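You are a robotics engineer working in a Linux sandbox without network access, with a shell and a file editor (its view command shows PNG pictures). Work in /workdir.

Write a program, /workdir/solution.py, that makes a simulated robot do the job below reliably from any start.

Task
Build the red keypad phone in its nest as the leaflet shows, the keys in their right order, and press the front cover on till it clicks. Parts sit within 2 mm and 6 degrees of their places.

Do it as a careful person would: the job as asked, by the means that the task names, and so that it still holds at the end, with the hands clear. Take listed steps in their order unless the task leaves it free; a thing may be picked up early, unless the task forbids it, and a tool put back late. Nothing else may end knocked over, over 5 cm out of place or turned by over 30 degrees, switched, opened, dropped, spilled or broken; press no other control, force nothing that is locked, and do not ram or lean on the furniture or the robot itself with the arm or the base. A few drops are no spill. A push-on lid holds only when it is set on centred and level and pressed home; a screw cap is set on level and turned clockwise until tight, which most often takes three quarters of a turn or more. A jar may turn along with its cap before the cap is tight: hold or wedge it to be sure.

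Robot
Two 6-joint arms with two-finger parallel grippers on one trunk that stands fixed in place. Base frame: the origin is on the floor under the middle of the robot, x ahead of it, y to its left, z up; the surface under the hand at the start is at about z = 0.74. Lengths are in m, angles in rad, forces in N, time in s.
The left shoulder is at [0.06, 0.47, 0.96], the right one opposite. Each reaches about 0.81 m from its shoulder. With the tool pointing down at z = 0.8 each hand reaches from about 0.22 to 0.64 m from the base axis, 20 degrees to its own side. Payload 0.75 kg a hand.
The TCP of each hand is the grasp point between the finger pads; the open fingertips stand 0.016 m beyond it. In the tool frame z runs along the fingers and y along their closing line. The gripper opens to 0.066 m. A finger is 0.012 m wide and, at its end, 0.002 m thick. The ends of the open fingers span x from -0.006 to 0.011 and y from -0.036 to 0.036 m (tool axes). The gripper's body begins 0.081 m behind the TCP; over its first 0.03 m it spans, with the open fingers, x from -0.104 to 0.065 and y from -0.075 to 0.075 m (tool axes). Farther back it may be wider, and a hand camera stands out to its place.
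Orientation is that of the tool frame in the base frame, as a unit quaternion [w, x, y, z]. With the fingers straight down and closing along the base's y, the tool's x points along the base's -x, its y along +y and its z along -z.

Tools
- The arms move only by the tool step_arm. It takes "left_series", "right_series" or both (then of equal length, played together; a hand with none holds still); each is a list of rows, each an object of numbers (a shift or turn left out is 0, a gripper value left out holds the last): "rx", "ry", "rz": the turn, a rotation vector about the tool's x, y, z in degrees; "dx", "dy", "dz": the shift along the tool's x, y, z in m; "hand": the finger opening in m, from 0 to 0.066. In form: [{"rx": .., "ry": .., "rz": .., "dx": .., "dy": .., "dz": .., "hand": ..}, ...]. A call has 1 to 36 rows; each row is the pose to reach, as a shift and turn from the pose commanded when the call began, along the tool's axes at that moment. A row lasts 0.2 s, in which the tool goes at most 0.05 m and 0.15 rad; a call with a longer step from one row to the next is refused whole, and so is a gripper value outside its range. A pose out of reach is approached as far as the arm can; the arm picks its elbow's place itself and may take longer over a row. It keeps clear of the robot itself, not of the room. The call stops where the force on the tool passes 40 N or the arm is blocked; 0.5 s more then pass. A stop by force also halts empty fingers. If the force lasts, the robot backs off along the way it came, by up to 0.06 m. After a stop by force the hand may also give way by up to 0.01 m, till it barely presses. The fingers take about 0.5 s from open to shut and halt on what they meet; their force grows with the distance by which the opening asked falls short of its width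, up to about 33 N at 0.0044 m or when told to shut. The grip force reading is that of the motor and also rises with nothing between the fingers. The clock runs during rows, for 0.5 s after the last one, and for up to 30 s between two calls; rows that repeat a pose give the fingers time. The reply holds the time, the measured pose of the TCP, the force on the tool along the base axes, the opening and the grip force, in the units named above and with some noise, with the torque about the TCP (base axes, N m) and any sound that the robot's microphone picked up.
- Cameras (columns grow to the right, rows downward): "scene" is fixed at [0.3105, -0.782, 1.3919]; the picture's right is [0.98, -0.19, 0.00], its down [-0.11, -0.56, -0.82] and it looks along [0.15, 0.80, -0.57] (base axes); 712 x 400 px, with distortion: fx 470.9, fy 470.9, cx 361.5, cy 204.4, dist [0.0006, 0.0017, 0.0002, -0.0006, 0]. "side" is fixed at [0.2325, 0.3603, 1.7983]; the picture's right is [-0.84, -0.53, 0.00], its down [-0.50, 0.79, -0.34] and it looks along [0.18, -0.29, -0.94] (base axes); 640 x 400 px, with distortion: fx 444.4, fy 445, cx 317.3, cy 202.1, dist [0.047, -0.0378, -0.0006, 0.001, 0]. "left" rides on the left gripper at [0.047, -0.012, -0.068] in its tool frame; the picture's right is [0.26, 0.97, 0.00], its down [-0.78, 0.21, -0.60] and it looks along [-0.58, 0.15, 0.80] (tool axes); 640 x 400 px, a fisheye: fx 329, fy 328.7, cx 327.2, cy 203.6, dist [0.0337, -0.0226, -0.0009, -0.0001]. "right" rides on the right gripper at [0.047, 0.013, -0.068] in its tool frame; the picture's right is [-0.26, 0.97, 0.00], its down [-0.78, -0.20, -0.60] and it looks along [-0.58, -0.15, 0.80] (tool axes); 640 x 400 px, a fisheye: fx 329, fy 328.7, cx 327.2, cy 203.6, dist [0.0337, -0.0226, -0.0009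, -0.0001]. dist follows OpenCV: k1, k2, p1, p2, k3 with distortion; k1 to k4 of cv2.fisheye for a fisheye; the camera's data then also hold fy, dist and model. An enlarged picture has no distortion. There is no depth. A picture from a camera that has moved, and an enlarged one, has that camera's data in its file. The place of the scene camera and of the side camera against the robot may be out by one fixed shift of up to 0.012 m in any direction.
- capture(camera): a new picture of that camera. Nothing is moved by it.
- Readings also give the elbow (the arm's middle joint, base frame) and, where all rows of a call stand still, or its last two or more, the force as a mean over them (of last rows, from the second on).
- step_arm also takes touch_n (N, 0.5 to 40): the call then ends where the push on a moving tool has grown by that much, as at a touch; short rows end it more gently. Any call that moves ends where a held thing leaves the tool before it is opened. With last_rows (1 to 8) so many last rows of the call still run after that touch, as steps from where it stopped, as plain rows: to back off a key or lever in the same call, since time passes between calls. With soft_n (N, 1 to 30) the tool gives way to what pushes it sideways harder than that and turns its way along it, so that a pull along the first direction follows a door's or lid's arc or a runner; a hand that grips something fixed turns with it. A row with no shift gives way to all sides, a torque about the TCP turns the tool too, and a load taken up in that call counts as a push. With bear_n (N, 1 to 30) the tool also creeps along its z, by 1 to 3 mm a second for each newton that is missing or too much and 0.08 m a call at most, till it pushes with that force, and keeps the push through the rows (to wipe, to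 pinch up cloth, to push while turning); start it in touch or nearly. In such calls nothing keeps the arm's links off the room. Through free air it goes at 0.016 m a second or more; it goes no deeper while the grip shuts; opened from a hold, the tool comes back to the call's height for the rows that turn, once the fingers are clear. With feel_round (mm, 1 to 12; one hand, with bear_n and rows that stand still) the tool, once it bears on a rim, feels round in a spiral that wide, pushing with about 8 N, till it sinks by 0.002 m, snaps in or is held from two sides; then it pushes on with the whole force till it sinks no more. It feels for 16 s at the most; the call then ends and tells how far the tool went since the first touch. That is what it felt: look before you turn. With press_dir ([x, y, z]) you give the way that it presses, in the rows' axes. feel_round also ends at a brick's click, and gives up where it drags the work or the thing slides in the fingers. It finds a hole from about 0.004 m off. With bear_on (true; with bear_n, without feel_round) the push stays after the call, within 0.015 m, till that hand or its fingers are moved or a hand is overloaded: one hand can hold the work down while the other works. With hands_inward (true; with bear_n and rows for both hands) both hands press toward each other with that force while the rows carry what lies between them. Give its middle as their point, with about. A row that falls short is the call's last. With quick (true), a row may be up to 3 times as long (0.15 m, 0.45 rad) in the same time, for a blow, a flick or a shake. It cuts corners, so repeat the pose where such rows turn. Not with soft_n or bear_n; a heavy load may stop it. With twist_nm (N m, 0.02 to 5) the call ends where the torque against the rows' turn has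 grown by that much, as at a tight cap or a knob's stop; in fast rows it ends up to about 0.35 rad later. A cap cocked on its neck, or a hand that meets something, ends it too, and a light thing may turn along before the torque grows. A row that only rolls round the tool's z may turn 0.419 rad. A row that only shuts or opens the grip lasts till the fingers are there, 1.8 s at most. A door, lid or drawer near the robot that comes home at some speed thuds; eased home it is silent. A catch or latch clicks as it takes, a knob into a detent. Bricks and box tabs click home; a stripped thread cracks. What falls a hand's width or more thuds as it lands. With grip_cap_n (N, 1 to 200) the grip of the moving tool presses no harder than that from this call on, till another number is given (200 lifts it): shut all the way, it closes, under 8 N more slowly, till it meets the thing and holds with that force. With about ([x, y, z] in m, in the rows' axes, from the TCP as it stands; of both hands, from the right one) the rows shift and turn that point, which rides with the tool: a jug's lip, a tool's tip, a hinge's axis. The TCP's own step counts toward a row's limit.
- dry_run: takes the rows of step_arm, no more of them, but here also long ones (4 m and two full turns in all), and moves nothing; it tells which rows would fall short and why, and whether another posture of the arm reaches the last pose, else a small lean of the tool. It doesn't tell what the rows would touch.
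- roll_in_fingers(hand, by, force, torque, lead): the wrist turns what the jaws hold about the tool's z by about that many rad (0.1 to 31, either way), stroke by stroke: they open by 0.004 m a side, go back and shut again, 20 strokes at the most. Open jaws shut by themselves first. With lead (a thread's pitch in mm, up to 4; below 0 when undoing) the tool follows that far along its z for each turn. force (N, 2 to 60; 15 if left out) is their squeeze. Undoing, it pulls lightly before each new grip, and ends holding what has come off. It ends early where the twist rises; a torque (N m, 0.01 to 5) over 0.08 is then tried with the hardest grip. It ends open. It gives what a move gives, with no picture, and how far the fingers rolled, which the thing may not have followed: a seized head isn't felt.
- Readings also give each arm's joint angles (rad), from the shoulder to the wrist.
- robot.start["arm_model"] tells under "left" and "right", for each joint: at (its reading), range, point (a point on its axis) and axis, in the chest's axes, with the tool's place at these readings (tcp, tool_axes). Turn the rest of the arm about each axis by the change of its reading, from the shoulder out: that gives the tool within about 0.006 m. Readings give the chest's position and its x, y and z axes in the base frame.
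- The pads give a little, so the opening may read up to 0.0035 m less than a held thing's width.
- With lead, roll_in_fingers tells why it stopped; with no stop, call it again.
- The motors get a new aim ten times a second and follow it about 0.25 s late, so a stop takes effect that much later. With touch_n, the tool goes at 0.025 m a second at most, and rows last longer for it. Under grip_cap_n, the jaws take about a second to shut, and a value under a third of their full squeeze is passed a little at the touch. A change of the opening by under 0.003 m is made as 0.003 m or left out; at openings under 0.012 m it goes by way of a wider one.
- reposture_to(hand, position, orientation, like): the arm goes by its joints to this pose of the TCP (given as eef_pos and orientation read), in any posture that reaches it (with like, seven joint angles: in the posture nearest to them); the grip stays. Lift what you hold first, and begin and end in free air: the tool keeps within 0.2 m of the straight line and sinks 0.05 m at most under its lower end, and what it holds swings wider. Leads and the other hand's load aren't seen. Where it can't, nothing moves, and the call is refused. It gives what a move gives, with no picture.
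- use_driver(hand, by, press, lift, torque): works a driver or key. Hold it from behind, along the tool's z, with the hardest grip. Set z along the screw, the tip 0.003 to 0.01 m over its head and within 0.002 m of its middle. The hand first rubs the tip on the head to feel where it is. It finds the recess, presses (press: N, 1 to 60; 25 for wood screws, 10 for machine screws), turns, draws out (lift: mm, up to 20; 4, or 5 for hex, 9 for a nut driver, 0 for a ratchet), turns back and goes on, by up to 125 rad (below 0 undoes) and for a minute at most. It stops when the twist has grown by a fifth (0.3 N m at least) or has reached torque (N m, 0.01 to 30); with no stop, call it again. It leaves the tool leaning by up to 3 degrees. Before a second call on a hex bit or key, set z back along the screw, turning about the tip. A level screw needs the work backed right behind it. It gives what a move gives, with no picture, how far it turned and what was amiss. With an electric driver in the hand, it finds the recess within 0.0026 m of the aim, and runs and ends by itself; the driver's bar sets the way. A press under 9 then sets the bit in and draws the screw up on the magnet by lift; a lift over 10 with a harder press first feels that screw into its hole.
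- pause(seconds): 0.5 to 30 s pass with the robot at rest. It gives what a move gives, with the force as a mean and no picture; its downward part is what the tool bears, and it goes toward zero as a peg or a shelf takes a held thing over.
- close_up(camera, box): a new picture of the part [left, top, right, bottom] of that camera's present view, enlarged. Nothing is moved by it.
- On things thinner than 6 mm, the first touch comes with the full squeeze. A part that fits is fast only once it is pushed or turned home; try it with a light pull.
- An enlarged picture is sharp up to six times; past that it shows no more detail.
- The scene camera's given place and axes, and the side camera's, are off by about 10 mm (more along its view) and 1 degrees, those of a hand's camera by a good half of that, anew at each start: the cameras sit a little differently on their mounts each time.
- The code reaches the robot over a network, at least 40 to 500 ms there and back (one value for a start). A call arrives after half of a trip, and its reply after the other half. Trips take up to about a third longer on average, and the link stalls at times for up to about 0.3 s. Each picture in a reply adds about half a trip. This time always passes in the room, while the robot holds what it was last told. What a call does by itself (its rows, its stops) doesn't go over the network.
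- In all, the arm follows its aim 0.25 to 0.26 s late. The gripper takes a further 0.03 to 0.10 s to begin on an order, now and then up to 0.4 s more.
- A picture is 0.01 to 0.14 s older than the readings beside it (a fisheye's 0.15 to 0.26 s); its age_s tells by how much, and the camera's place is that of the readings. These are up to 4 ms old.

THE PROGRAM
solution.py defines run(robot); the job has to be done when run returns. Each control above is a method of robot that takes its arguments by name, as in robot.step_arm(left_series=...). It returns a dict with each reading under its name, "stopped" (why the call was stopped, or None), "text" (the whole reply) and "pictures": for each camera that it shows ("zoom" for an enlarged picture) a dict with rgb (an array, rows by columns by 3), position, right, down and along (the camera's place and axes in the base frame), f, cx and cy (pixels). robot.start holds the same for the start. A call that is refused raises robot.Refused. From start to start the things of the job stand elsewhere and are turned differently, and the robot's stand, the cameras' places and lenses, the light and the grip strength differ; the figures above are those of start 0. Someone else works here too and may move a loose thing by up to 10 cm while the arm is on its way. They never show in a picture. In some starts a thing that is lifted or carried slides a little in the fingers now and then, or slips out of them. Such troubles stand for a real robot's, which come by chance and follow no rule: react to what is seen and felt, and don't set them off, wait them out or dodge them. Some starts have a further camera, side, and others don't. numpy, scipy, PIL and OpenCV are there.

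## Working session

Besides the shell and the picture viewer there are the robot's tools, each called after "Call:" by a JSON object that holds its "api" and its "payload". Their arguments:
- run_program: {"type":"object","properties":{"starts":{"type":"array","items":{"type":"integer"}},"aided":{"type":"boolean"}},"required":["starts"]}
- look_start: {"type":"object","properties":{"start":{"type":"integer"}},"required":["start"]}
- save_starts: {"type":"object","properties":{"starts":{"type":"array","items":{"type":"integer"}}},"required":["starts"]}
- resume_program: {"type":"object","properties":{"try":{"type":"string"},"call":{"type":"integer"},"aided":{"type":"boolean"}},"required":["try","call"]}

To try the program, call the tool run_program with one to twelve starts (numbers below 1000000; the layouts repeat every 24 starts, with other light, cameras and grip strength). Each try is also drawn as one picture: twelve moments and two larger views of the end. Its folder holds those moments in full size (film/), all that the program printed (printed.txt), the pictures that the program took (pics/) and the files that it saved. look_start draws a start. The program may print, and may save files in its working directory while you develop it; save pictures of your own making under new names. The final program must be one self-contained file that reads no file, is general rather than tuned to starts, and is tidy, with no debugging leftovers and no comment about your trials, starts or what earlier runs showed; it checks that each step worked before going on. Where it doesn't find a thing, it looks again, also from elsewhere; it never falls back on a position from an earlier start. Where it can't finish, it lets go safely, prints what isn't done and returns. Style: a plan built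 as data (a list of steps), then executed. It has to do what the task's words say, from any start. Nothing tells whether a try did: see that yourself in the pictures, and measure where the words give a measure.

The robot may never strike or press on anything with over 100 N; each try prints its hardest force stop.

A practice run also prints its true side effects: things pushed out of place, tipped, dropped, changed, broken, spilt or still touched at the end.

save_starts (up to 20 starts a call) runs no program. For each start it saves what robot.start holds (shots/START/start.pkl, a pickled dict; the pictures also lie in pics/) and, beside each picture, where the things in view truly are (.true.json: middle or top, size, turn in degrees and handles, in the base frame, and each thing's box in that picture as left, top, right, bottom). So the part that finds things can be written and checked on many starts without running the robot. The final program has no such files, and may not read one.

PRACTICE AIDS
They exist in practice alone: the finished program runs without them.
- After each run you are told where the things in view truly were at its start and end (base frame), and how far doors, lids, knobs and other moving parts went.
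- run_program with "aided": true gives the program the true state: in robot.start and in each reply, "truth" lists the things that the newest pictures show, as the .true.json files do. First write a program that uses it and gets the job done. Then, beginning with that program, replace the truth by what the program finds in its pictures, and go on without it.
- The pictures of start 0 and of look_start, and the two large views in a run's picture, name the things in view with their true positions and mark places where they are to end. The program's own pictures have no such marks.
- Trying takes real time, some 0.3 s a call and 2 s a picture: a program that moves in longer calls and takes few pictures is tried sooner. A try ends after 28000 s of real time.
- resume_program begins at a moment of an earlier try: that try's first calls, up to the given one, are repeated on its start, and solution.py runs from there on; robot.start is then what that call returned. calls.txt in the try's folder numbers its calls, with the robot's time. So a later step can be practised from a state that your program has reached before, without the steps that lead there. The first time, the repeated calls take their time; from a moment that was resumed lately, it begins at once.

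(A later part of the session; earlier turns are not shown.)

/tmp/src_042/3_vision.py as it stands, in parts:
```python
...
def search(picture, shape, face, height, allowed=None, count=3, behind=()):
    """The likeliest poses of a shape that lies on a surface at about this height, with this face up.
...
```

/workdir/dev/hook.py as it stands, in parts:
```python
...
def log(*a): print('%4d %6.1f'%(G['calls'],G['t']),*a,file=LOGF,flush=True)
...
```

Call:
{"api": "run_program", "payload": {"starts": [48,49,50,51,52,53,54,55,56,58,60,70], "aided": true}}

```text
start 48: the program ran to its end; ended at 864 s after 459 calls; force stops 0; side effects: none; picture: runs/043_start48/film.png
truly, at the start (base frame, m): red back shell middle [0.371, 0.086, 0.746], turned 10.0 degrees; white battery middle [0.564, 0.243, 0.743], turned -117.0 degrees; ringer speaker middle [0.49, 0.282, 0.753], turned -90.0 degrees; vibration motor middle [0.49, 0.332, 0.753], turned -90.0 degrees; keypad board middle [0.591, 0.426, 0.748], turned -82.0 degrees; small display middle [0.632, -0.037, 0.753], turned -75.0 degrees; earpiece middle [0.49, 0.383, 0.753], turned -90.0 degrees; key frame middle [0.439, -0.035, 0.741], turned -70.0 degrees; call key row middle [0.611, -0.109, 0.752], turned -104.0 degrees; key row one to three middle [0.407, -0.105, 0.743], turned -115.0 degrees; key row four to six middle [0.652, -0.168, 0.743], turned -87.0 degrees; key row seven to nine middle [0.467, -0.126, 0.754], turned -92.0 degrees; star key row middle [0.493, -0.11, 0.752], turned -86.0 degrees; red front cover middle [0.631, -0.313, 0.744], turned -146.0 degrees; leaflet middle [0.792, 0.123, 0.873], turned -85.0 degrees
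truly, at the end (base frame, m): red back shell middle [0.537, 0.077, 0.756], turned -90.0 degrees; white battery middle [0.564, 0.243, 0.743], turned -117.0 degrees; ringer speaker middle [0.49, 0.282, 0.753], turned -90.0 degrees; vibration motor middle [0.548, 0.089, 0.756], turned 1.0 degrees; keypad board middle [0.591, 0.426, 0.748], turned -82.0 degrees; small display middle [0.632, -0.037, 0.753], turned -75.0 degrees; earpiece middle [0.49, 0.383, 0.753], turned -90.0 degrees; key frame middle [0.439, -0.035, 0.741], turned -70.0 degrees; call key row middle [0.611, -0.109, 0.752], turned -104.0 degrees; key row one to three middle [0.407, -0.105, 0.743], turned -115.0 degrees; key row four to six middle [0.652, -0.168, 0.743], turned -87.0 degrees; key row seven to nine middle [0.467, -0.126, 0.754], turned -92.0 degrees; star key row middle [0.493, -0.11, 0.752], turned -86.0 degrees; red front cover middle [0.631, -0.313, 0.744], turned -146.0 degrees; leaflet middle [0.792, 0.123, 0.873], turned -85.0 degrees

start 49: the program ran to its end; ended at 944 s after 430 calls; force stops 0; side effects: none; picture: runs/043_start49/film.png
truly, at the start (base frame, m): red back shell middle [0.552, 0.138, 0.746], turned -89.0 degrees; white battery middle [0.663, 0.219, 0.743], turned -66.0 degrees; ringer speaker middle [0.49, 0.232, 0.753], turned -90.0 degrees; keypad board middle [0.601, 0.344, 0.752], turned -84.0 degrees; small display middle [0.662, -0.083, 0.749], turned -66.0 degrees; key frame middle [0.522, -0.08, 0.752], turned -102.0 degrees; call key row middle [0.59, -0.11, 0.743], turned -110.0 degrees; key row one to three middle [0.397, -0.059, 0.743], turned -123.0 degrees; key row four to six middle [0.61, -0.217, 0.743],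 turned -67.0 degrees; key row seven to nine middle [0.443, -0.147, 0.743], turned -126.0 degrees; star key row middle [0.565, -0.197, 0.751], turned -79.0 degrees; red front cover middle [0.651, -0.357, 0.744], turned -111.0 degrees; jaw screw middle [0.42, -0.795, 0.755], turned -90.0 degrees; stubby screwdriver middle [0.33, -0.808, 0.756], turned -86.0 degrees; jaw screw middle [0.42, -0.831, 0.755], turned -90.0 degrees; blue holder jaw middle [0.525, -0.818, 0.748], turned 180.0 degrees
truly, at the end (base frame, m): red back shell middle [0.537, 0.027, 0.756], turned -90.0 degrees; white battery middle [0.663, 0.219, 0.743], turned -66.0 degrees; ringer speaker middle [0.49, 0.232, 0.753], turned -90.0 degrees; keypad board middle [0.601, 0.344, 0.752], turned -84.0 degrees; small display middle [0.662, -0.083, 0.749], turned -66.0 degrees; key frame middle [0.522, -0.08, 0.752], turned -102.0 degrees; call key row middle [0.59, -0.11, 0.743], turned -110.0 degrees; key row one to three middle [0.397, -0.059, 0.743], turned -123.0 degrees; key row four to six middle [0.61, -0.217, 0.743], turned -67.0 degrees; key row seven to nine middle [0.443, -0.147, 0.743], turned -126.0 degrees; star key row middle [0.565, -0.197, 0.751], turned -79.0 degrees; red front cover middle [0.651, -0.357, 0.744], turned -111.0 degrees; leaflet middle [0.819, 0.027, 0.873], turned -90.0 degrees

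start 50: the program ran to its end; ended at 1032 s after 532 calls; force stops 0; side effects: none; picture: runs/043_start50/film.png
truly, at the start (base frame, m): red back shell middle [0.353, 0.219, 0.746], turned -13.0 degrees; white battery middle [0.547, 0.154, 0.743], turned -126.0 degrees; ringer speaker middle [0.49, 0.232, 0.753], turned -90.0 degrees; vibration motor middle [0.49, 0.282, 0.753], turned -90.0 degrees; keypad board middle [0.697, 0.319, 0.747], turned -83.0 degrees; small display middle [0.627, -0.07, 0.751], turned -91.0 degrees; earpiece middle [0.491, 0.337, 0.753], turned -88.0 degrees; key frame middle [0.537, -0.108, 0.75], turned -92.0 degrees; call key row middle [0.701, -0.149, 0.743], turned -89.0 degrees; key row one to three middle [0.393, -0.069, 0.743], turned -121.0 degrees; key row four to six middle [0.557, -0.252, 0.743], turned -108.0 degrees; key row seven to nine middle [0.672, -0.1, 0.743], turned -81.0 degrees; star key row middle [0.416, -0.169, 0.743], turned -80.0 degrees; red front cover middle [0.632, -0.3, 0.744], turned 166.0 degrees
truly, at the end (base frame, m): red back shell middle [0.521, 0.025, 0.759], turned -70.0 degrees; white battery middle [0.547, 0.154, 0.743], turned -126.0 degrees; ringer speaker middle [0.49, 0.232, 0.753], turned -90.0 degrees; vibration motor middle [0.579, 0.022, 0.757], turned 20.0 degrees; keypad board middle [0.697, 0.319, 0.747], turned -83.0 degrees; small display middle [0.627, -0.07, 0.751], turned -91.0 degrees; earpiece middle [0.491, 0.337, 0.753], turned -88.0 degrees; key frame middle [0.537, -0.108, 0.75], turned -92.0 degrees; call key row middle [0.701, -0.149, 0.743], turned -89.0 degrees; key row one to three middle [0.393, -0.069, 0.743], turned -121.0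 degrees; key row four to six middle [0.557, -0.252, 0.743], turned -108.0 degrees; key row seven to nine middle [0.672, -0.1, 0.743], turned -81.0 degrees; star key row middle [0.416, -0.169, 0.743], turned -80.0 degrees; red front cover middle [0.632, -0.3, 0.744], turned 166.0 degrees; leaflet middle [0.818, 0.046, 0.873], turned -90.0 degrees; stubby screwdriver middle [0.33, -0.808, 0.756], turned -86.0 degrees

start 51: the program ran to its end; ended at 1255 s after 681 calls; force stops 0; side effects: none; picture: runs/043_start51/film.png
truly, at the start (base frame, m): red back shell middle [0.388, 0.155, 0.746], turned 104.0 degrees; white battery middle [0.651, 0.26, 0.743], turned -79.0 degrees; ringer speaker middle [0.49, 0.232, 0.753], turned -90.0 degrees; vibration motor middle [0.49, 0.282, 0.753], turned -90.0 degrees; keypad board middle [0.662, 0.346, 0.75], turned -113.0 degrees; small display middle [0.616, -0.112, 0.749], turned -99.0 degrees; earpiece middle [0.49, 0.332, 0.753], turned -90.0 degrees; key frame middle [0.487, -0.098, 0.75], turned -70.0 degrees; call key row middle [0.581, -0.234, 0.743], turned -82.0 degrees; key row one to three middle [0.379, -0.082, 0.743], turned -121.0 degrees; key row four to six middle [0.614, -0.212, 0.743], turned -85.0 degrees; key row seven to nine middle [0.573, -0.159, 0.752], turned -85.0 degrees; star key row middle [0.44, -0.168, 0.743], turned -84.0 degrees; red front cover middle [0.713, -0.339, 0.744], turned -139.0 degrees
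truly, at the end (base frame, m): red back shell middle [0.461, 0.031, 0.754], turned -78.0 degrees; white battery middle [0.651, 0.26, 0.743], turned -79.0 degrees; ringer speaker middle [0.49, 0.232, 0.753], turned -90.0 degrees; vibration motor middle [0.349, 0.024, 0.745], turned 148.0 degrees; keypad board middle [0.662, 0.346, 0.75], turned -113.0 degrees; small display middle [0.616, -0.112, 0.749], turned -99.0 degrees; earpiece middle [0.49, 0.332, 0.753], turned -90.0 degrees; key frame middle [0.487, -0.098, 0.75], turned -70.0 degrees; call key row middle [0.581, -0.234, 0.743], turned -82.0 degrees; key row one to three middle [0.379, -0.082, 0.743], turned -121.0 degrees; key row four to six middle [0.614, -0.212, 0.743], turned -85.0 degrees; key row seven to nine middle [0.573, -0.159, 0.752], turned -85.0 degrees; star key row middle [0.44, -0.168, 0.743], turned -84.0 degrees; red front cover middle [0.713, -0.339, 0.744], turned -139.0 degrees; stubby screwdriver middle [0.33, -0.808, 0.756], turned -86.0 degrees; leaflet middle [0.775, -0.009, 0.873], turned -88.0 degrees

start 52: the program ran to its end; ended at 1094 s after 602 calls; force stops 0; side effects: none; picture: runs/043_start52/film.png
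truly, at the start (base frame, m): red back shell middle [0.597, 0.196, 0.746], turned 12.0 degrees; white battery middle [0.577, 0.325, 0.748], turned -101.0 degrees; ringer speaker middle [0.49, 0.282, 0.753], turned -90.0 degrees; vibration motor middle [0.49, 0.332, 0.753], turned -90.0 degrees; keypad board middle [0.665, 0.41, 0.749], turned -72.0 degrees; small display middle [0.609, -0.034, 0.748], turned -90.0 degrees; earpiece middle [0.49, 0.382, 0.753], turned -90.0 degrees; key frame middle [0.472, -0.02, 0.747], turned -83.0 degrees; call key row middle [0.576, -0.186, 0.743], turned -63.0 degrees; key row one to three middle [0.403, -0.035, 0.743], turned -104.0 degrees; key row four to six middle [0.682, -0.133, 0.743], turned -102.0 degrees; key row seven to nine middle [0.604, -0.11, 0.752], turned -100.0 degrees; star key row middle [0.441, -0.15, 0.743], turned -117.0 degrees; red front cover middle [0.461, -0.256, 0.744], turned 50.0 degrees
truly, at the end (base frame, m): red back shell middle [0.537, 0.077, 0.756], turned -90.0 degrees; white battery middle [0.577, 0.325, 0.748], turned -101.0 degrees; ringer speaker middle [0.49, 0.282, 0.753], turned -90.0 degrees; keypad board middle [0.665, 0.41, 0.749], turned -72.0 degrees; small display middle [0.609, -0.034, 0.748], turned -90.0 degrees; earpiece middle [0.49, 0.382, 0.753], turned -90.0 degrees; key frame middle [0.472, -0.02, 0.747], turned -83.0 degrees; call key row middle [0.576, -0.186, 0.743], turned -63.0 degrees; key row one to three middle [0.403, -0.035, 0.743], turned -104.0 degrees; key row four to six middle [0.682, -0.133, 0.743], turned -102.0 degrees; key row seven to nine middle [0.604, -0.11, 0.752], turned -100.0 degrees; star key row middle [0.441, -0.15, 0.743], turned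 -117.0 degrees; red front cover middle [0.461, -0.256, 0.744], turned 50.0 degrees; leaflet middle [0.789, 0.13, 0.873], turned -85.0 degrees; stubby screwdriver middle [0.33, -0.758, 0.756], turned -86.0 degrees

start 53: the program ran to its end; ended at 1389 s after 924 calls; force stops 3, the hardest at 40 N; side effects: none; picture: runs/043_start53/film.png
truly, at the start (base frame, m): red back shell middle [0.287, 0.192, 0.746], turned -33.0 degrees; white battery middle [0.631, 0.298, 0.743], turned -107.0 degrees; ringer speaker middle [0.49, 0.332, 0.753], turned -90.0 degrees; vibration motor middle [0.49, 0.382, 0.753], turned -90.0 degrees; keypad board middle [0.614, 0.475, 0.749], turned -123.0 degrees; small display middle [0.61, 0.023, 0.748], turned -71.0 degrees; earpiece middle [0.49, 0.432, 0.753], turned -90.0 degrees; key frame middle [0.409, 0.033, 0.741], turned -121.0 degrees; call key row middle [0.593, -0.076, 0.754], turned -90.0 degrees; key row one to three middle [0.482, -0.072, 0.754], turned -89.0 degrees; key row four to six middle [0.67, -0.09, 0.744], turned -115.0 degrees; key row seven to nine middle [0.562, -0.063, 0.753], turned -91.0 degrees; star key row middle [0.436, -0.085, 0.743], turned -104.0 degrees; red front cover middle [0.599, -0.201, 0.744], turned -38.0 degrees; leaflet middle [0.796, 0.169, 0.873], turned -95.0 degrees
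truly, at the end (base frame, m): red back shell middle [0.537, 0.128, 0.756], turned -90.0 degrees; white battery middle [0.631, 0.298, 0.743], turned -107.0 degrees; ringer speaker middle [0.49, 0.332, 0.753], turned -90.0 degrees; vibration motor middle [0.568, 0.114, 0.754], turned -123.0 degrees; keypad board middle [0.614, 0.475, 0.749], turned -123.0 degrees; small display middle [0.61, 0.023, 0.748], turned -71.0 degrees; earpiece middle [0.49, 0.432, 0.753], turned -90.0 degrees; key frame middle [0.409, 0.033, 0.741], turned -121.0 degrees; call key row middle [0.593, -0.076, 0.754], turned -90.0 degrees; key row one to three middle [0.482, -0.072, 0.754], turned -89.0 degrees; key row four to six middle [0.67, -0.09, 0.744], turned -115.0 degrees; key row seven to nine middle [0.562, -0.063, 0.753], turned -91.0 degrees; star key row middle [0.436, -0.085, 0.743], turned -104.0 degrees; red front cover middle [0.599, -0.201, 0.744], turned -38.0 degrees; leaflet middle [0.796, 0.169, 0.873], turned -95.0 degrees; stubby screwdriver middle [0.33, -0.708, 0.756], turned -86.0 degrees

start 54: the program ran to its end; ended at 1380 s after 715 calls; force stops 3, the hardest at 49 N; side effects: none; picture: runs/043_start54/film.png
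truly, at the start (base frame, m): red back shell middle [0.409, 0.143, 0.746], turned -20.0 degrees; white battery middle [0.55, 0.185, 0.743], turned -120.0 degrees; ringer speaker middle [0.49, 0.232, 0.753], turned -90.0 degrees; vibration motor middle [0.49, 0.282, 0.753], turned -90.0 degrees; keypad board middle [0.594, 0.387, 0.747], turned -120.0 degrees; small display middle [0.638, -0.1, 0.753], turned -91.0 degrees; earpiece middle [0.49, 0.332, 0.753], turned -90.0 degrees; key frame middle [0.567, -0.069, 0.751], turned -91.0 degrees; call key row middle [0.614, -0.162, 0.753], turned -90.0 degrees; key row one to three middle [0.464, -0.067, 0.743], turned -120.0 degrees; key row four to six middle [0.709, -0.181, 0.743], turned -125.0 degrees; key row seven to nine middle [0.464, -0.132, 0.743], turned -125.0 degrees; star key row middle [0.409, -0.118, 0.743], turned -91.0 degrees; red front cover middle [0.629, -0.352, 0.744], turned 1.0 degrees; leaflet middle [0.797, 0.073, 0.873], turned -86.0 degrees
truly, at the end (base frame, m): red back shell middle [0.537, 0.027, 0.756], turned -90.0 degrees; white battery middle [0.55, 0.185, 0.743], turned -120.0 degrees; ringer speaker middle [0.49, 0.232, 0.753], turned -90.0 degrees; vibration motor middle [0.57, 0.012, 0.754], turned -106.0 degrees; keypad board middle [0.594, 0.387, 0.747], turned -120.0 degrees; small display middle [0.638, -0.1, 0.753], turned -91.0 degrees; earpiece middle [0.49, 0.332, 0.753], turned -90.0 degrees; key frame middle [0.567, -0.069, 0.751], turned -91.0 degrees; call key row middle [0.614, -0.162, 0.753], turned -90.0 degrees; key row one to three middle [0.464, -0.067, 0.743], turned -120.0 degrees; key row four to six middle [0.709, -0.181, 0.743], turned -125.0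 degrees; key row seven to nine middle [0.464, -0.132, 0.743], turned -125.0 degrees; star key row middle [0.409, -0.118, 0.743], turned -91.0 degrees; red front cover middle [0.629, -0.352, 0.744], turned 1.0 degrees; leaflet middle [0.797, 0.073, 0.873], turned -86.0 degrees; stubby screwdriver middle [0.33, -0.808, 0.756], turned -86.0 degrees

start 55: the program ran to its end; ended at 581 s after 309 calls; force stops 1, the hardest at 40 N; side effects: none; picture: runs/043_start55/film.png
truly, at the start (base frame, m): red back shell middle [0.358, 0.077, 0.746], turned -57.0 degrees; white battery middle [0.566, 0.136, 0.743], turned -94.0 degrees; ringer speaker middle [0.491, 0.228, 0.753], turned -90.0 degrees; vibration motor middle [0.49, 0.282, 0.753], turned -90.0 degrees; keypad board middle [0.589, 0.305, 0.749], turned -96.0 degrees; small display middle [0.629, -0.1, 0.753], turned -101.0 degrees; earpiece middle [0.49, 0.332, 0.753], turned -90.0 degrees; key frame middle [0.484, -0.086, 0.748], turned -96.0 degrees; call key row middle [0.606, -0.21, 0.745], turned -90.0 degrees; key row one to three middle [0.421, -0.113, 0.743], turned -77.0 degrees; key row four to six middle [0.684, -0.125, 0.743], turned -111.0 degrees; key row seven to nine middle [0.474, -0.212, 0.743], turned -95.0 degrees; star key row middle [0.515, -0.182, 0.754], turned -87.0 degrees; red front cover middle [0.732, -0.258, 0.744], turned 59.0 degrees
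truly, at the end (base frame, m): red back shell middle [0.537, 0.028, 0.756], turned -90.0 degrees; white battery middle [0.566, 0.136, 0.743], turned -94.0 degrees; ringer speaker middle [0.491, 0.228, 0.753], turned -90.0 degrees; vibration motor middle [0.568, 0.013, 0.754], turned -98.0 degrees; keypad board middle [0.589, 0.305, 0.749], turned -96.0 degrees; small display middle [0.629, -0.1, 0.753], turned -101.0 degrees; key frame middle [0.484, -0.086, 0.748], turned -96.0 degrees; call key row middle [0.606, -0.21, 0.745], turned -90.0 degrees; key row one to three middle [0.421, -0.113, 0.743], turned -77.0 degrees; key row four to six middle [0.684, -0.125, 0.743], turned -111.0 degrees; key row seven to nine middle [0.474, -0.212, 0.743], turned -95.0 degrees; star key row middle [0.515, -0.182, 0.754], turned -87.0 degrees; red front cover middle [0.732, -0.258, 0.744], turned 59.0 degrees; leaflet middle [0.805, 0.128, 0.873], turned -94.0 degrees; stubby screwdriver middle [0.33, -0.808, 0.756], turned -86.0 degrees

start 56: the program ran to its end; ended at 1078 s after 456 calls; force stops 0; side effects: none; picture: runs/043_start56/film.png
truly, at the start (base frame, m): red back shell middle [0.376, 0.142, 0.746], turned -131.0 degrees; white battery middle [0.661, 0.171, 0.743], turned -126.0 degrees; ringer speaker middle [0.49, 0.232, 0.753], turned -90.0 degrees; vibration motor middle [0.49, 0.282, 0.753], turned -90.0 degrees; keypad board middle [0.668, 0.329, 0.749], turned -79.0 degrees; small display middle [0.631, -0.112, 0.749], turned -56.0 degrees; key frame middle [0.52, -0.085, 0.752], turned -100.0 degrees; call key row middle [0.566, -0.236, 0.743], turned -99.0 degrees; key row one to three middle [0.455, -0.067,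 0.743], turned -101.0 degrees; key row four to six middle [0.608, -0.241, 0.743], turned -94.0 degrees; key row seven to nine middle [0.661, -0.182, 0.754], turned -84.0 degrees; star key row middle [0.421, -0.091, 0.743], turned -74.0 degrees; red front cover middle [0.718, -0.288, 0.744], turned 82.0 degrees
truly, at the end (base frame, m): red back shell middle [0.537, 0.028, 0.756], turned -90.0 degrees; white battery middle [0.661, 0.171, 0.743], turned -126.0 degrees; ringer speaker middle [0.49, 0.232, 0.753], turned -90.0 degrees; vibration motor middle [0.342, 0.017, 0.745], turned -62.0 degrees; keypad board middle [0.668, 0.329, 0.749], turned -79.0 degrees; small display middle [0.631, -0.112, 0.749], turned -56.0 degrees; key frame middle [0.52, -0.085, 0.752], turned -100.0 degrees; call key row middle [0.566, -0.236, 0.743], turned -99.0 degrees; key row one to three middle [0.455, -0.067, 0.743], turned -101.0 degrees; key row four to six middle [0.608, -0.241, 0.743], turned -94.0 degrees; key row seven to nine middle [0.661, -0.182, 0.754], turned -84.0 degrees; star key row middle [0.421, -0.091, 0.743], turned -74.0 degrees; red front cover middle [0.718, -0.288, 0.744], turned 82.0 degrees; leaflet middle [0.812, 0.055, 0.873], turned -91.0 degrees

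start 58: the program ran to its end; ended at 775 s after 477 calls; force stops 0; side effects: none; picture: runs/043_start58/film.png
truly, at the start (base frame, m): red back shell middle [0.403, 0.154, 0.746], turned -47.0 degrees; white battery middle [0.624, 0.134, 0.743], turned -87.0 degrees; ringer speaker middle [0.49, 0.232, 0.753], turned -90.0 degrees; vibration motor middle [0.49, 0.282, 0.753], turned -90.0 degrees; keypad board middle [0.625, 0.304, 0.749], turned -99.0 degrees; small display middle [0.607, -0.081, 0.748], turned -75.0 degrees; earpiece middle [0.489, 0.351, 0.744], turned 90.0 degrees; key frame middle [0.417, -0.071, 0.741], turned -113.0 degrees; call key row middle [0.602, -0.161, 0.752], turned -90.0 degrees; key row one to three middle [0.383, -0.166, 0.743], turned -87.0 degrees; key row four to six middle [0.668, -0.123, 0.743], turned -88.0 degrees; key row seven to nine middle [0.481, -0.154, 0.75], turned -93.0 degrees; star key row middle [0.445, -0.184, 0.743], turned -70.0 degrees; red front cover middle [0.658, -0.274, 0.744], turned -72.0 degrees
truly, at the end (base frame, m): red back shell middle [0.537, 0.028, 0.756], turned -90.0 degrees; white battery middle [0.624, 0.134, 0.743], turned -87.0 degrees; ringer speaker middle [0.49, 0.232, 0.753], turned -90.0 degrees; vibration motor middle [0.57, 0.014, 0.756], turned 108.0 degrees; keypad board middle [0.625, 0.304, 0.749], turned -99.0 degrees; small display middle [0.607, -0.081, 0.748], turned -75.0 degrees; earpiece middle [0.489, 0.351, 0.744], turned 90.0 degrees; key frame middle [0.417, -0.071, 0.741], turned -113.0 degrees; call key row middle [0.602, -0.161, 0.752], turned -90.0 degrees; key row one to three middle [0.383, -0.166, 0.743], turned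 -87.0 degrees; key row four to six middle [0.668, -0.123, 0.743], turned -88.0 degrees; key row seven to nine middle [0.481, -0.154, 0.75], turned -93.0 degrees; star key row middle [0.445, -0.184, 0.743], turned -70.0 degrees; red front cover middle [0.658, -0.274, 0.744], turned -72.0 degrees; leaflet middle [0.797, 0.037, 0.873], turned -92.0 degrees

start 60: the program ran to its end; ended at 1460 s after 696 calls; force stops 0; side effects: none; picture: runs/043_start60/film.png
truly, at the start (base frame, m): red back shell middle [0.336, 0.014, 0.746], turned 118.0 degrees; white battery middle [0.629, 0.184, 0.743], turned -95.0 degrees; ringer speaker middle [0.49, 0.232, 0.753], turned -90.0 degrees; vibration motor middle [0.49, 0.282, 0.753], turned -90.0 degrees; keypad board middle [0.622, 0.383, 0.741], turned -88.0 degrees; small display middle [0.607, -0.097, 0.747], turned -83.0 degrees; earpiece middle [0.49, 0.333, 0.753], turned -90.0 degrees; key frame middle [0.528, -0.088, 0.752], turned -75.0 degrees; call key row middle [0.612, -0.227, 0.743], turned -90.0 degrees; key row one to three middle [0.404, -0.148, 0.743], turned -108.0 degrees; key row four to six middle [0.681, -0.205, 0.743], turned -95.0 degrees; key row seven to nine middle [0.466, -0.07, 0.743], turned -100.0 degrees; star key row middle [0.425, -0.088, 0.743], turned -94.0 degrees; red front cover middle [0.544, -0.314, 0.744], turned 169.0 degrees
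truly, at the end (base frame, m): red back shell middle [0.537, 0.027, 0.756], turned -90.0 degrees; white battery middle [0.629, 0.184, 0.743], turned -95.0 degrees; ringer speaker middle [0.49, 0.232, 0.753], turned -90.0 degrees; vibration motor middle [0.379, 0.008, 0.742], turned -110.0 degrees; keypad board middle [0.622, 0.383, 0.741], turned -88.0 degrees; small display middle [0.607, -0.097, 0.747], turned -83.0 degrees; earpiece middle [0.49, 0.333, 0.753], turned -90.0 degrees; key frame middle [0.528, -0.088, 0.752], turned -75.0 degrees; call key row middle [0.612, -0.227, 0.743], turned -90.0 degrees; key row one to three middle [0.404, -0.148, 0.743], turned -108.0 degrees; key row four to six middle [0.681, -0.205, 0.743], turned -95.0 degrees; key row seven to nine middle [0.466, -0.07, 0.743], turned -100.0 degrees; star key row middle [0.425, -0.088, 0.743], turned -94.0 degrees; red front cover middle [0.544, -0.314, 0.744], turned 169.0 degrees; stubby screwdriver middle [0.33, -0.807, 0.756], turned -86.0 degrees; leaflet middle [0.782, 0.061, 0.873], turned -93.0 degrees

start 70: the program ran to its end; ended at 825 s after 385 calls; force stops 0; side effects: none; picture: runs/043_start70/film.png
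truly, at the start (base frame, m): red back shell middle [0.392, 0.164, 0.746], turned 156.0 degrees; white battery middle [0.653, 0.245, 0.743], turned -91.0 degrees; ringer speaker middle [0.49, 0.232, 0.753], turned -90.0 degrees; vibration motor middle [0.49, 0.282, 0.753], turned -90.0 degrees; keypad board middle [0.579, 0.312, 0.75], turned -87.0 degrees; small display middle [0.607, -0.085, 0.748], turned -85.0 degrees; earpiece middle [0.49, 0.333, 0.753], turned -90.0 degrees; key frame middle [0.4, -0.03, 0.741], turned -69.0 degrees; call key row middle [0.614, -0.214, 0.743], turned -92.0 degrees; key row one to three middle [0.38, -0.133, 0.743], turned -82.0 degrees; key row four to six middle [0.657, -0.155, 0.751], turned -76.0 degrees; key row seven to nine middle [0.567, -0.158, 0.751], turned -82.0 degrees; star key row middle [0.44, -0.163, 0.743], turned -106.0 degrees; red front cover middle [0.549, -0.359, 0.744], turned 3.0 degrees
truly, at the end (base frame, m): red back shell middle [0.537, 0.028, 0.756], turned -90.0 degrees; white battery middle [0.653, 0.245, 0.743], turned -91.0 degrees; ringer speaker middle [0.49, 0.232, 0.753], turned -90.0 degrees; vibration motor middle [0.452, -0.091, 0.745], turned 33.0 degrees; keypad board middle [0.579, 0.312, 0.75], turned -87.0 degrees; small display middle [0.607, -0.085, 0.748], turned -85.0 degrees; key frame middle [0.4, -0.03, 0.741], turned -69.0 degrees; call key row middle [0.614, -0.214, 0.743], turned -92.0 degrees; key row one to three middle [0.38, -0.133, 0.743], turned -82.0 degrees; key row four to six middle [0.657, -0.155, 0.751], turned -76.0 degrees; key row seven to nine middle [0.567, -0.158, 0.751], turned -82.0 degrees; star key row middle [0.44, -0.163, 0.743], turned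 -106.0 degrees; red front cover middle [0.549, -0.359, 0.744], turned 3.0 degrees; leaflet middle [0.797, -0.046, 0.873], turned -92.0 degrees
```

```bash
cd /workdir/runs; grep -h KICK 043*/log.txt | cut -c13-150 | sort; for r in 043*; do echo $r $(grep -h -E 'MODE|RESULT' $r/log.txt | cut -c13-80); done
```

```text
  KICK soft False open 8.7 drop 4.0 along -0.98 across -0.92 scores 0.97 0.92 tilt 0.3 pic 64 T[349 26 740|y158 t0]
  KICK soft False open 8.9 drop 4.8 along -1.94 across -1.07 scores 0.87 0.98 tilt 0.1 pic 91 T[354 14 740|y178 t0]
  KICK soft False open 9.2 drop 3.4 along -1.23 across -1.26 scores 0.68 0.97 tilt 0.2 pic 73 T[356 13 740|y-173 t0]
  KICK soft True open 8.7 drop 3.9 along -2.41 across 0.14 scores 0.94 0.88 tilt 0.7 pic 88 T[346 24 740|y-71 t0]
043_start48 MODE forced True RESULT the table has been searched in vain
043_start49 MODE forced True RESULT the table has been searched in vain
043_start50 MODE forced True RESULT the table has been searched in vain
043_start51 MODE forced False RESULT the table has been searched in vain
043_start52 MODE forced False RESULT the table has been searched in vain
043_start53 MODE forced False
043_start54 MODE forced False
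043_start55 MODE forced False RESULT the left arm stopped: stopped in row 1 (left hand): the force
043_start56 MODE forced True RESULT the table has been searched in vain
043_start58 MODE forced False RESULT the table has been searched in vain
043_start60 MODE forced False RESULT the motor could not be seated
043_start70 MODE forced False RESULT the table has been searched in vain
```

```bash
cd /workdir/dev; cat > m2.py <<'E'
import glob,re,sys
for f in sorted(glob.glob('../runs/%s*/log.txt'%sys.argv[1])):
    L=open(f).read().split('\n'); held=rel=None
    for l in L:
        if 'as held' in l: held=re.sub(r'\s+',' ',l.split('as held')[1]); rel=None
        if 'RELEASE' in l and held and '>seat' in held: rel=l.split('RELEASE')[1]
        if 'inspect motor' in l and rel:
            m=re.search(r'\|y\S+ t(\S+)\]',l); o=re.search(r'off \(([^|]*)',l)
            print(f.split('/')[2][9:],l.split()[0],'t%.0f'%float(m.group(1)),o and o.group(1),'|',re.search(r'lean.*?\]',held).group(0),held.split('room')[-1][:5],'|',rel)
            held=rel=None
E
python m2.py 043 | cut -c1-150
```

```text
48 272 t2 -0.65 0.48 -0.36 | lean30 tip[1.8 1.2 4.5]  0.7 |  soft False off (-0.40 -1.04 2.91|-0.0 -0.5 -0.2) open 8.8
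49 234 t1 0.01 0.61 -0.46 | lean30 tip[0.3 0.3 3.7]  -0.1 |  soft False off (-0.37 0.32 2.56|4.4 0.6 -0.2) open 8.8
50 218 t2 0.09 0.03 -0.41 | lean30 tip[0.8 0.7 3.4]  0.2 |  soft False off (0.16 0.07 2.67|4.4 -0.4 -0.1) open 8.6
51 227 t2 -0.56 -0.45 -0.40 | lean35 tip[1. 0.8 5.2]  1.0 |  soft False off (-0.09 -0.16 2.41|-0.4 -0.6 -0.2) open 8.5
52 256 t2 -0.46 0.39 -0.25 | lean25 tip[0.5 0.4 2.3]  -1.0 |  soft False off (0.44 -0.72 3.55|0.1 0.2 -0.1) open 8.6
52 385 t2 -0.38 0.20 -0.35 | lean-25 tip[0.5 0.5 2.6]  0.6 |  soft True off (-0.95 -0.18 2.90|-0.5 -0.6 -0.3) open 8.6
52 466 t175 -16.85 19.30 4.58 | lean30 tip[0.2 0.2 3.7]  1.3 |  soft True off (1.33 0.60 1.25|0.1 -0.2 0.1) open 0.0
53 228 t1 0.16 -0.10 -0.37 | lean20 tip[0.7 0.9 4. ]  2.1 |  soft False off (0.36 0.50 3.36|-0.1 0.1 0.0) open 8.6
53 924 t1 -0.58 -0.40 -0.42 | lean25 tip[2.9 1. 5.1]  1.7 |  soft False off (-0.77 -0.02 2.81|-0.5 -0.7 -0.2) open 8.8
54 222 t1 -0.18 0.21 -0.30 | lean35 tip[2.4 1.6 5.4]  1.1 |  soft False off (-0.59 -0.20 3.68|-0.2 0.4 -0.3) open 8.7
55 256 t2 -0.07 0.06 -0.38 | lean30 tip[1.2 0.9 4.1]  1.0 |  soft False off (-0.21 0.09 2.22|4.4 -0.3 0.1) open 8.9
56 213 t1 None | lean35 tip[1.5 1. 5.2]  0.9 |  soft False off (-86.54 -3.74 -10.99|-0.8 -0.7 -2.3) open 0.0
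56 272 t2 0.27 -0.01 -0.40 | lean40 tip[0.5 2.3 6.3]  1.6 |  soft False off (-0.09 -0.16 2.08|-0.1 -0.3 -0.1) open 8.6
58 240 t2 -0.31 -0.47 -0.38 | lean35 tip[1.3 0.9 4.3]  0.8 |  soft False off (-0.50 0.10 2.91|4.5 -0.7 -0.4) open 8.6
60 228 t2 0.45 -0.25 -0.35 | lean35 tip[2.4 1.6 5.4]  1.9 |  soft False off (-0.01 -0.79 2.92|0.4 0.8 -0.4) open 8.7
60 300 t2 -0.47 0.36 -0.33 | lean35 tip[1.7 1.1 4.7]  1.3 |  soft True off (-0.41 -1.21 2.20|5.0 0.7 0.0) open 8.1
60 478 t115 0.48 0.97 5.15 | lean35 tip[-0.8 0.5 5.2]  1.6 |  soft False off (0.54 -0.24 1.70|4.6 0.4 -0.1) open 9.0
70 213 t1 0.10 -0.49 -0.46 | lean30 tip[1.5 1.1 4.1]  1.2 |  soft False off (-1.13 -0.57 1.98|4.3 -0.1 0.0) open 8.7
```

```bash
cd /workdir/runs; for s in 60 52; do echo "#### $s"; awk '/===== out/{on=1} on' 043_start$s/log.txt | grep -v -E 'settle|=====.*\($|> (pick|put|rec)' | sed -e 's/cpu [0-9.]*//' -e 's/  */ /g' | cut -c1-165 | head -64; done
```

```text
#### 60
 228 496.6 ===== out {'kick': True, 'force': False, 'soft': False}
 228 496.6 plan l>top c16.6 w10 o20 lean35 tip[1. 1.7 4.9] tool tilt 35 [350.0 20.0 740.1|y-30.0 t0.0] 
 232 512.6 see pic 61 [571.7 5.8 751.1|y-90.6 t0.4] 0.98 d (0.35 -0.74 -0.14|0.3 -0.1 0.1) T[568 12 751|y-89 t0]
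 242 527.4 grip 0.0 -> 8.7 F 13.4
 245 530.8 see pic 62 [571.9 6.4 779.9|y-90.9 t0.2] 0.95 d (0.89 1.10 0.19|-0.2 0.2 -0.0) T[568 13 782|y-113 t1]
 245 530.8 as held l>top c12.5 w10 o66 lean35 tip[0.2 0.9 6. ] tool tilt 35 [350.0 20.0 740.1|y180.0 t0.0] room 2.4
 253 554.3 grip 14.0 -> 13.7 F 0.1
 255 555.8 KICK soft False open 8.7 drop 4.0 along -0.98 across -0.92 scores 0.97 0.92 tilt 0.3 pic 64 T[349 26 740|y158 t0]
 256 558.1 grip 18.2 -> 17.9 F 0.0
 264 575.9 inspect motor True pic 66 [352.4 19.8 738.7|y-179.7 t1.8] 0.88 T[349 26 740|y158 t0]
 264 575.9 plan l>seat c6.7 w10 o20 lean35 tip[1.7 1. 4.9] tool tilt 38 [572.6 6.1 751.6|y-90.6 t4.7] 
 267 584.0 see pic 67 [352.2 20.1 738.7|y-179.8 t1.6] 0.98 d (0.24 -0.27 -0.01|0.1 -0.2 -0.1) T[349 26 740|y158 t0]
 270 590.0 grip 0.0 -> 8.1 F 19.6
 273 593.4 see pic 68 [351.8 21.2 767.9|y-179.7 t1.6] 0.97 d (-0.10 -0.14 -0.05|0.1 -0.1 0.0) T[349 27 769|y158 t0]
 273 593.4 as held l>seat c3.5 w9 o66 lean35 tip[1.7 1.1 4.7] tool tilt 38 [572.6 6.1 751.6|y-90.6 t4.7] room 1.3
 277 603.4 phone pic 69 (-0.63 -0.94 0.45|0.5 0.7 0.0) 0.75 0.67 part off (-0.01 2.33 9.60|4.4 -0.4 0.4) h0.93 T[571 13 762|y-112 t6]
 284 611.8 phone pic 70 (-0.42 -0.84 0.30|0.3 0.6 0.0) 0.74 0.71 part off (0.30 0.09 3.66|5.0 0.2 -0.1) h0.93 T[568 13 756|y-113 t6]
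 291 621.1 grip 0.0 -> 8.1 F 19.4
 291 621.1 RELEASE soft True off (-0.41 -1.21 2.20|5.0 0.7 0.0) open 8.1
 292 622.6 grip 13.4 -> 13.2 F 0.1
 300 634.4 inspect motor True pic 72 [572.8 6.6 750.9|y-90.7 t1.5] 0.87 off (-0.47 0.36 -0.33|-1.1 1.0 -0.0) ps 0.67 0.68 T[569 13 751|y-114 t0]
 300 634.4 SEATED motor
 300 634.4 ===== out {'kick': True, 'force': False, 'soft': True}
 300 634.4 plan l>top c16.6 w10 o20 lean35 tip[1. 1.7 4.9] tool tilt 35 [350.0 20.0 740.1|y-30.0 t0.0] 
 304 650.0 see pic 73 [572.5 6.8 751.0|y-90.7 t0.6] 0.97 d (-0.69 0.03 -0.21|0.1 -0.6 -0.0) T[569 13 751|y-114 t0]
 322 672.8 grip 0.0 -> 19.3 F 13.3
 322 672.8 TROUBLE in pick Trouble the fingers have missed the motor pic 73
 323 674.3 grip 24.6 -> 24.1 F 0.0
 331 686.6 inspect motor True pic 75 [572.5 5.6 750.9|y-90.9 t1.4] 0.88 off (0.46 0.14 -0.32|-0.1 1.4 -0.2) ps 0.70 0.72 T[569 12 751|y-109 t0]
 331 686.6 SEATED motor
 331 686.6 ===== out {'kick': True, 'force': False, 'soft': False}
 331 686.6 plan l>top c16.6 w10 o20 lean35 tip[1. 1.7 4.9] tool tilt 35 [350.0 20.0 740.1|y-30.0 t0.0] 
 334 695.2 see pic 76 [572.9 5.6 751.1|y-90.6 t0.1] 0.98 d (0.54 0.53 -0.13|-0.1 -0.1 0.0) T[569 12 751|y-109 t0]
 345 710.5 !! step_arm stopped in row 2 (left hand): the held thing left the tool; the commanded pose is now the measured one {'stopped in row 2 (left hand)': 'the h
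 345 710.5 TROUBLE in grip Stopped the left arm stopped: stopped in row 2 (left hand): the held thing left the tool; the commanded pose is now the measured one pic 7
 346 712.0 grip 14.5 -> 14.6 F 0.0
 355 725.2 inspect motor True pic 78 [572.3 5.7 750.8|y-90.7 t1.5] 0.88 off (0.37 -0.07 -0.39|0.2 1.5 -0.1) ps 0.69 0.72 T[568 12 751|y-110 t0]
 355 725.2 SEATED motor
 355 725.2 ===== out {'kick': True, 'force': False, 'soft': True}
 355 725.2 plan l>top c16.6 w10 o20 lean35 tip[1. 1.7 4.9] tool tilt 35 [350.0 20.0 740.1|y-30.0 t0.0] 
 358 733.9 see pic 79 [571.9 6.0 751.0|y-90.6 t0.5] 0.98 d (0.13 -0.56 -0.17|0.3 -0.3 0.0) T[568 12 751|y-110 t0]
 366 745.3 grip 0.0 -> 12.3 F 12.2
 366 745.3 TROUBLE in pick Trouble the fingers have missed the motor pic 79
 367 746.9 grip 17.6 -> 17.1 F 0.1
 375 758.9 inspect motor True pic 81 [572.1 6.0 750.9|y-90.6 t0.8] 0.88 off (0.15 -0.34 -0.37|-0.3 0.7 0.1) ps 0.69 0.71 T[569 12 751|y-110 t0]
 375 758.9 SEATED motor
 375 758.9 ===== out {'kick': True, 'force': False, 'soft': False}
 375 758.9 plan l>top c16.6 w10 o20 lean35 tip[1. 1.7 4.9] tool tilt 35 [350.0 20.0 740.1|y-30.0 t0.0] 
 378 767.4 see pic 82 [572.3 5.9 751.0|y-90.6 t0.3] 0.97 d (0.18 -0.12 -0.19|0.2 -0.3 -0.0) T[569 12 751|y-110 t0]
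 386 779.5 !! step_arm stopped in row 2 (left hand): the held thing left the tool; the commanded pose is now the measured one {'stopped in row 2 (left hand)': 'the h
 386 779.5 TROUBLE in grip Stopped the left arm stopped: stopped in row 2 (left hand): the held thing left the tool; the commanded pose is now the measured one pic 8
 387 780.9 grip 14.5 -> 15.1 F 0.1
 396 794.0 inspect motor True pic 84 [573.0 5.6 750.8|y-90.8 t1.1] 0.88 off (0.49 0.55 -0.43|0.5 0.9 -0.2) ps 0.69 0.72 T[570 12 751|y-120 t0]
 396 794.0 SEATED motor
 396 794.0 ===== out {'kick': True, 'force': False, 'soft': True}
 396 794.0 plan l>top c16.6 w10 o20 lean35 tip[1. 1.7 4.9] tool tilt 35 [350.0 20.0 740.1|y-30.0 t0.0] 
 399 802.3 see pic 85 [573.0 5.6 751.1|y-90.6 t0.1] 0.97 d (0.53 0.57 -0.12|-0.1 -0.1 0.0) T[570 12 751|y-120 t0]
 413 821.5 grip 0.0 -> 8.7 F 21.1
 416 824.9 see pic 86 [570.7 5.8 781.1|y-90.8 t0.1] 0.91 d (0.14 -0.18 -0.04|0.0 0.0 -0.0) T[567 13 783|y-130 t12]
 416 824.9 as held l>top c12.4 w10 o66 lean35 tip[1. 2.1 6.2] tool tilt 35 [350.0 20.0 740.1|y-30.0 t0.0] room 2.6
 423 837.2 grip 0.0 -> 8.7 F 21.4
 424 838.5 grip 14.0 -> 13.7 F 0.0
 426 840.1 KICK soft True open 8.7 drop 3.9 along -2.41 across 0.14 scores 0.94 0.88 tilt 0.7 pic 88 T[346 24 740|y-71 t0]
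 427 842.1 grip 18.2 -> 18.8 F 0.0
#### 52
 256 449.4 ===== out {'kick': True, 'force': False, 'soft': False}
 256 449.4 plan l>top c13.2 w10 o20 lean30 tip[0.9 1.5 4.5] tool tilt 30 [350.0 20.0 739.7|y180.0 t0.0] 
 260 463.9 see pic 64 [566.0 70.3 750.4|y-89.5 t0.6] 0.97 d (-0.31 -0.07 -0.25|-0.1 -0.5 0.0) T[570 63 751|y-93 t0]
 272 476.1 grip 0.0 -> 12.2 F 13.6
 272 476.1 TROUBLE in pick Trouble the fingers have missed the motor pic 64
 273 477.4 grip 17.5 -> 17.0 F 0.0
 281 491.0 inspect motor True pic 66 [566.1 69.8 750.2|y-89.8 t1.3] 0.89 off (0.20 -0.05 -0.41|-0.8 0.9 -0.2) ps 0.63 0.68 T[569 62 751|y-93 t0]
 281 491.0 SEATED motor
 281 491.0 ===== out {'kick': True, 'force': False, 'soft': True}
 281 491.0 plan l>top c13.2 w10 o20 lean30 tip[0.9 1.5 4.5] tool tilt 30 [350.0 20.0 739.7|y180.0 t0.0] 
 285 505.0 see pic 67 [565.9 69.5 750.4|y-89.5 t0.4] 0.95 d (0.50 -0.25 -0.23|-0.1 -0.2 -0.0) T[569 62 751|y-93 t0]
 289 510.1 grip 0.0 -> 0.0 F 24.8
 289 510.1 TROUBLE in pick Trouble the fingers have missed the motor pic 67
 290 511.8 grip 5.3 -> 5.9 F 0.0
 298 525.7 inspect motor True pic 69 [566.2 70.3 750.3|y-89.9 t0.4] 0.88 off (-0.31 0.10 -0.33|-0.1 0.4 -0.4) ps 0.64 0.66 T[570 63 751|y-94 t0]
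 298 525.7 SEATED motor
 298 525.7 ===== out {'kick': True, 'force': False, 'soft': False}
 298 525.7 plan l>top c13.2 w10 o20 lean30 tip[0.9 1.5 4.5] tool tilt 30 [350.0 20.0 739.7|y180.0 t0.0] 
 302 540.0 see pic 70 [566.1 70.2 750.4|y-89.5 t0.6] 0.96 d (-0.21 -0.01 -0.26|-0.0 -0.5 -0.0) T[570 63 751|y-94 t0]
 305 544.4 grip 0.0 -> 9.2 F 14.4
 308 547.4 see pic 71 [562.3 67.2 781.1|y-89.6 t0.7] 0.75 d (0.51 -1.47 0.32|0.6 0.2 0.1) T[566 61 784|y-82 t15]
 308 547.4 as held l>top c10.0 w10 o66 lean30 tip[0.5 3.3 4.8] tool tilt 30 [350.0 20.0 739.7|y180.0 t0.0] room 1.6
 316 567.4 grip 14.5 -> 14.3 F 0.2
 318 568.6 KICK soft False open 9.2 drop 3.4 along -1.23 across -1.26 scores 0.68 0.97 tilt 0.2 pic 73 T[356 13 740|y-173 t0]
 319 569.9 grip 18.8 -> 19.2 F 0.1
 327 585.0 inspect motor True pic 75 [353.5 19.3 739.9|y179.8 t1.2] 0.85 T[356 13 740|y-173 t0]
 327 585.0 plan l>seat c4.8 w10 o20 lean30 tip[0.3 0.3 3. ] tool tilt 30 [566.1 70.0 750.6|y-89.5 t0.2] 
 330 592.9 see pic 76 [353.3 19.2 739.8|y179.7 t1.2] 0.98 d (0.18 0.03 -0.09|0.1 -0.2 -0.0) T[356 13 740|y-173 t0]
 333 596.8 land short 0.7 miss [-1.4 0.3 -0.7 -0.4 -0.1 -0.2] q [52.8 70.8]
 334 598.6 grip 0.0 -> 8.6 F 22.2
 335 600.4 !! step_arm stopped in row 4 (left hand): the held thing left the tool; the commanded pose is now the measured one {'stopped in row 4 (left hand)': 'the h
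 335 600.4 TROUBLE in pick Stopped the left arm stopped: stopped in row 4 (left hand): the held thing left the tool; the commanded pose is now the measured one pic 7
 336 601.5 grip 0.0 -> 0.0 F 25.7
 337 602.5 grip 0.0 -> 0.0 F 25.7
 337 602.5 RELEASE soft True off (47.78 -213.03 -11.71|1.2 -0.4 -90.6) open 0.0
 338 603.8 grip 13.9 -> 14.0 F 0.1
 347 619.5 inspect motor True pic 78 [353.1 17.9 739.8|y-179.9 t2.0] 0.84 T[355 12 740|y-180 t0]
 347 619.5 plan l>seat c5.9 w10 o20 lean-25 tip[0.4 0.4 3.4] tool tilt 25 [566.1 70.0 750.6|y-89.5 t0.2] 
 350 628.2 see pic 79 [352.8 18.1 739.8|y-179.8 t1.6] 0.86 d (0.30 -0.17 -0.01|-0.3 -0.4 0.0) T[355 12 740|y-180 t0]
 358 636.8 grip 0.0 -> 8.6 F 20.0
 361 639.8 see pic 80 [352.2 20.0 767.0|y179.9 t1.1] 0.88 d (0.01 0.08 0.06|-0.1 0.0 -0.0) T[354 14 767|y-180 t0]
 361 639.8 as held l>seat c4.4 w9 o66 lean-25 tip[0.5 0.5 2.6] tool tilt 25 [566.1 70.0 750.6|y-89.5 t0.2] room 0.6
 365 648.5 phone pic 81 (-0.98 -0.43 -0.11|-0.3 -0.6 -0.3) 0.67 0.78 part off (1.26 1.01 6.63|0.3 0.7 0.3) h0.85 T[570 62 759|y-89 t1]
 372 654.8 phone pic 82 (-0.86 -0.40 -0.03|-0.2 -0.7 -0.2) 0.63 0.73 part off (-0.13 -0.47 0.85|-0.2 -0.0 -0.1) h0.84 T[568 64 753|y-90 t2]
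 376 658.9 grip 0.0 -> 8.6 F 19.6
 376 658.9 RELEASE soft True off (-0.95 -0.18 2.90|-0.5 -0.6 -0.3) open 8.6
 377 660.1 grip 13.9 -> 13.8 F 0.2
 385 675.5 inspect motor True pic 84 [566.3 70.4 750.3|y-89.9 t2.0] 0.87 off (-0.38 0.20 -0.35|-0.2 2.0 -0.4) ps 0.63 0.65 T[570 64 751|y-90 t0]
 385 675.5 SEATED motor
 385 675.5 ===== out {'kick': True, 'force': False, 'soft': True}
 385 675.5 plan l>top c13.2 w10 o20 lean30 tip[0.9 1.5 4.5] tool tilt 30 [350.0 20.0 739.7|y180.0 t0.0] 
 389 689.7 see pic 85 [566.2 70.7 750.2|y-89.5 t0.7] 0.96 d (-0.71 0.08 -0.40|-0.1 -0.6 -0.0) T[570 64 751|y-90 t0]
 397 698.3 grip 0.0 -> 15.4 F 11.7
 397 698.3 TROUBLE in pick Trouble the fingers have missed the motor pic 85
 398 699.5 grip 20.7 -> 20.5 F 0.0
 406 713.2 inspect motor True pic 87 [565.9 70.3 750.3|y-90.0 t0.7] 0.88 off (-0.23 -0.23 -0.38|-0.3 0.6 -0.5) ps 0.69 0.66 T[569 63 751|y-82 t0]
 406 713.2 SEATED motor
 406 713.2 ===== out {'kick': True, 'force': False, 'soft': False}
 406 713.2 plan l>top c13.2 w10 o20 lean30 tip[0.9 1.5 4.5] tool tilt 30 [350.0 20.0 739.7|y180.0 t0.0] 
 410 727.5 see pic 88 [565.8 70.2 750.4|y-89.5 t0.5] 0.96 d (-0.17 -0.32 -0.26|-0.0 -0.4 0.1) T[569 63 751|y-82 t0]
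 414 732.8 grip 0.0 -> 8.9 F 18.5
 417 735.6 see pic 89 [565.8 68.5 781.5|y-89.4 t0.6] 0.81 d (0.77 0.44 0.15|-0.1 0.1 -0.0) T[569 61 786|y-91 t0]
 417 735.6 as held l>top c10.0 w10 o66 lean31 tip[1.3 3.2 5.7] tool tilt 31 [350.0 20.0 739.7|y180.0 t0.0] room 2.5
 431 761.5 grip 14.2 -> 13.8 F 0.0
```

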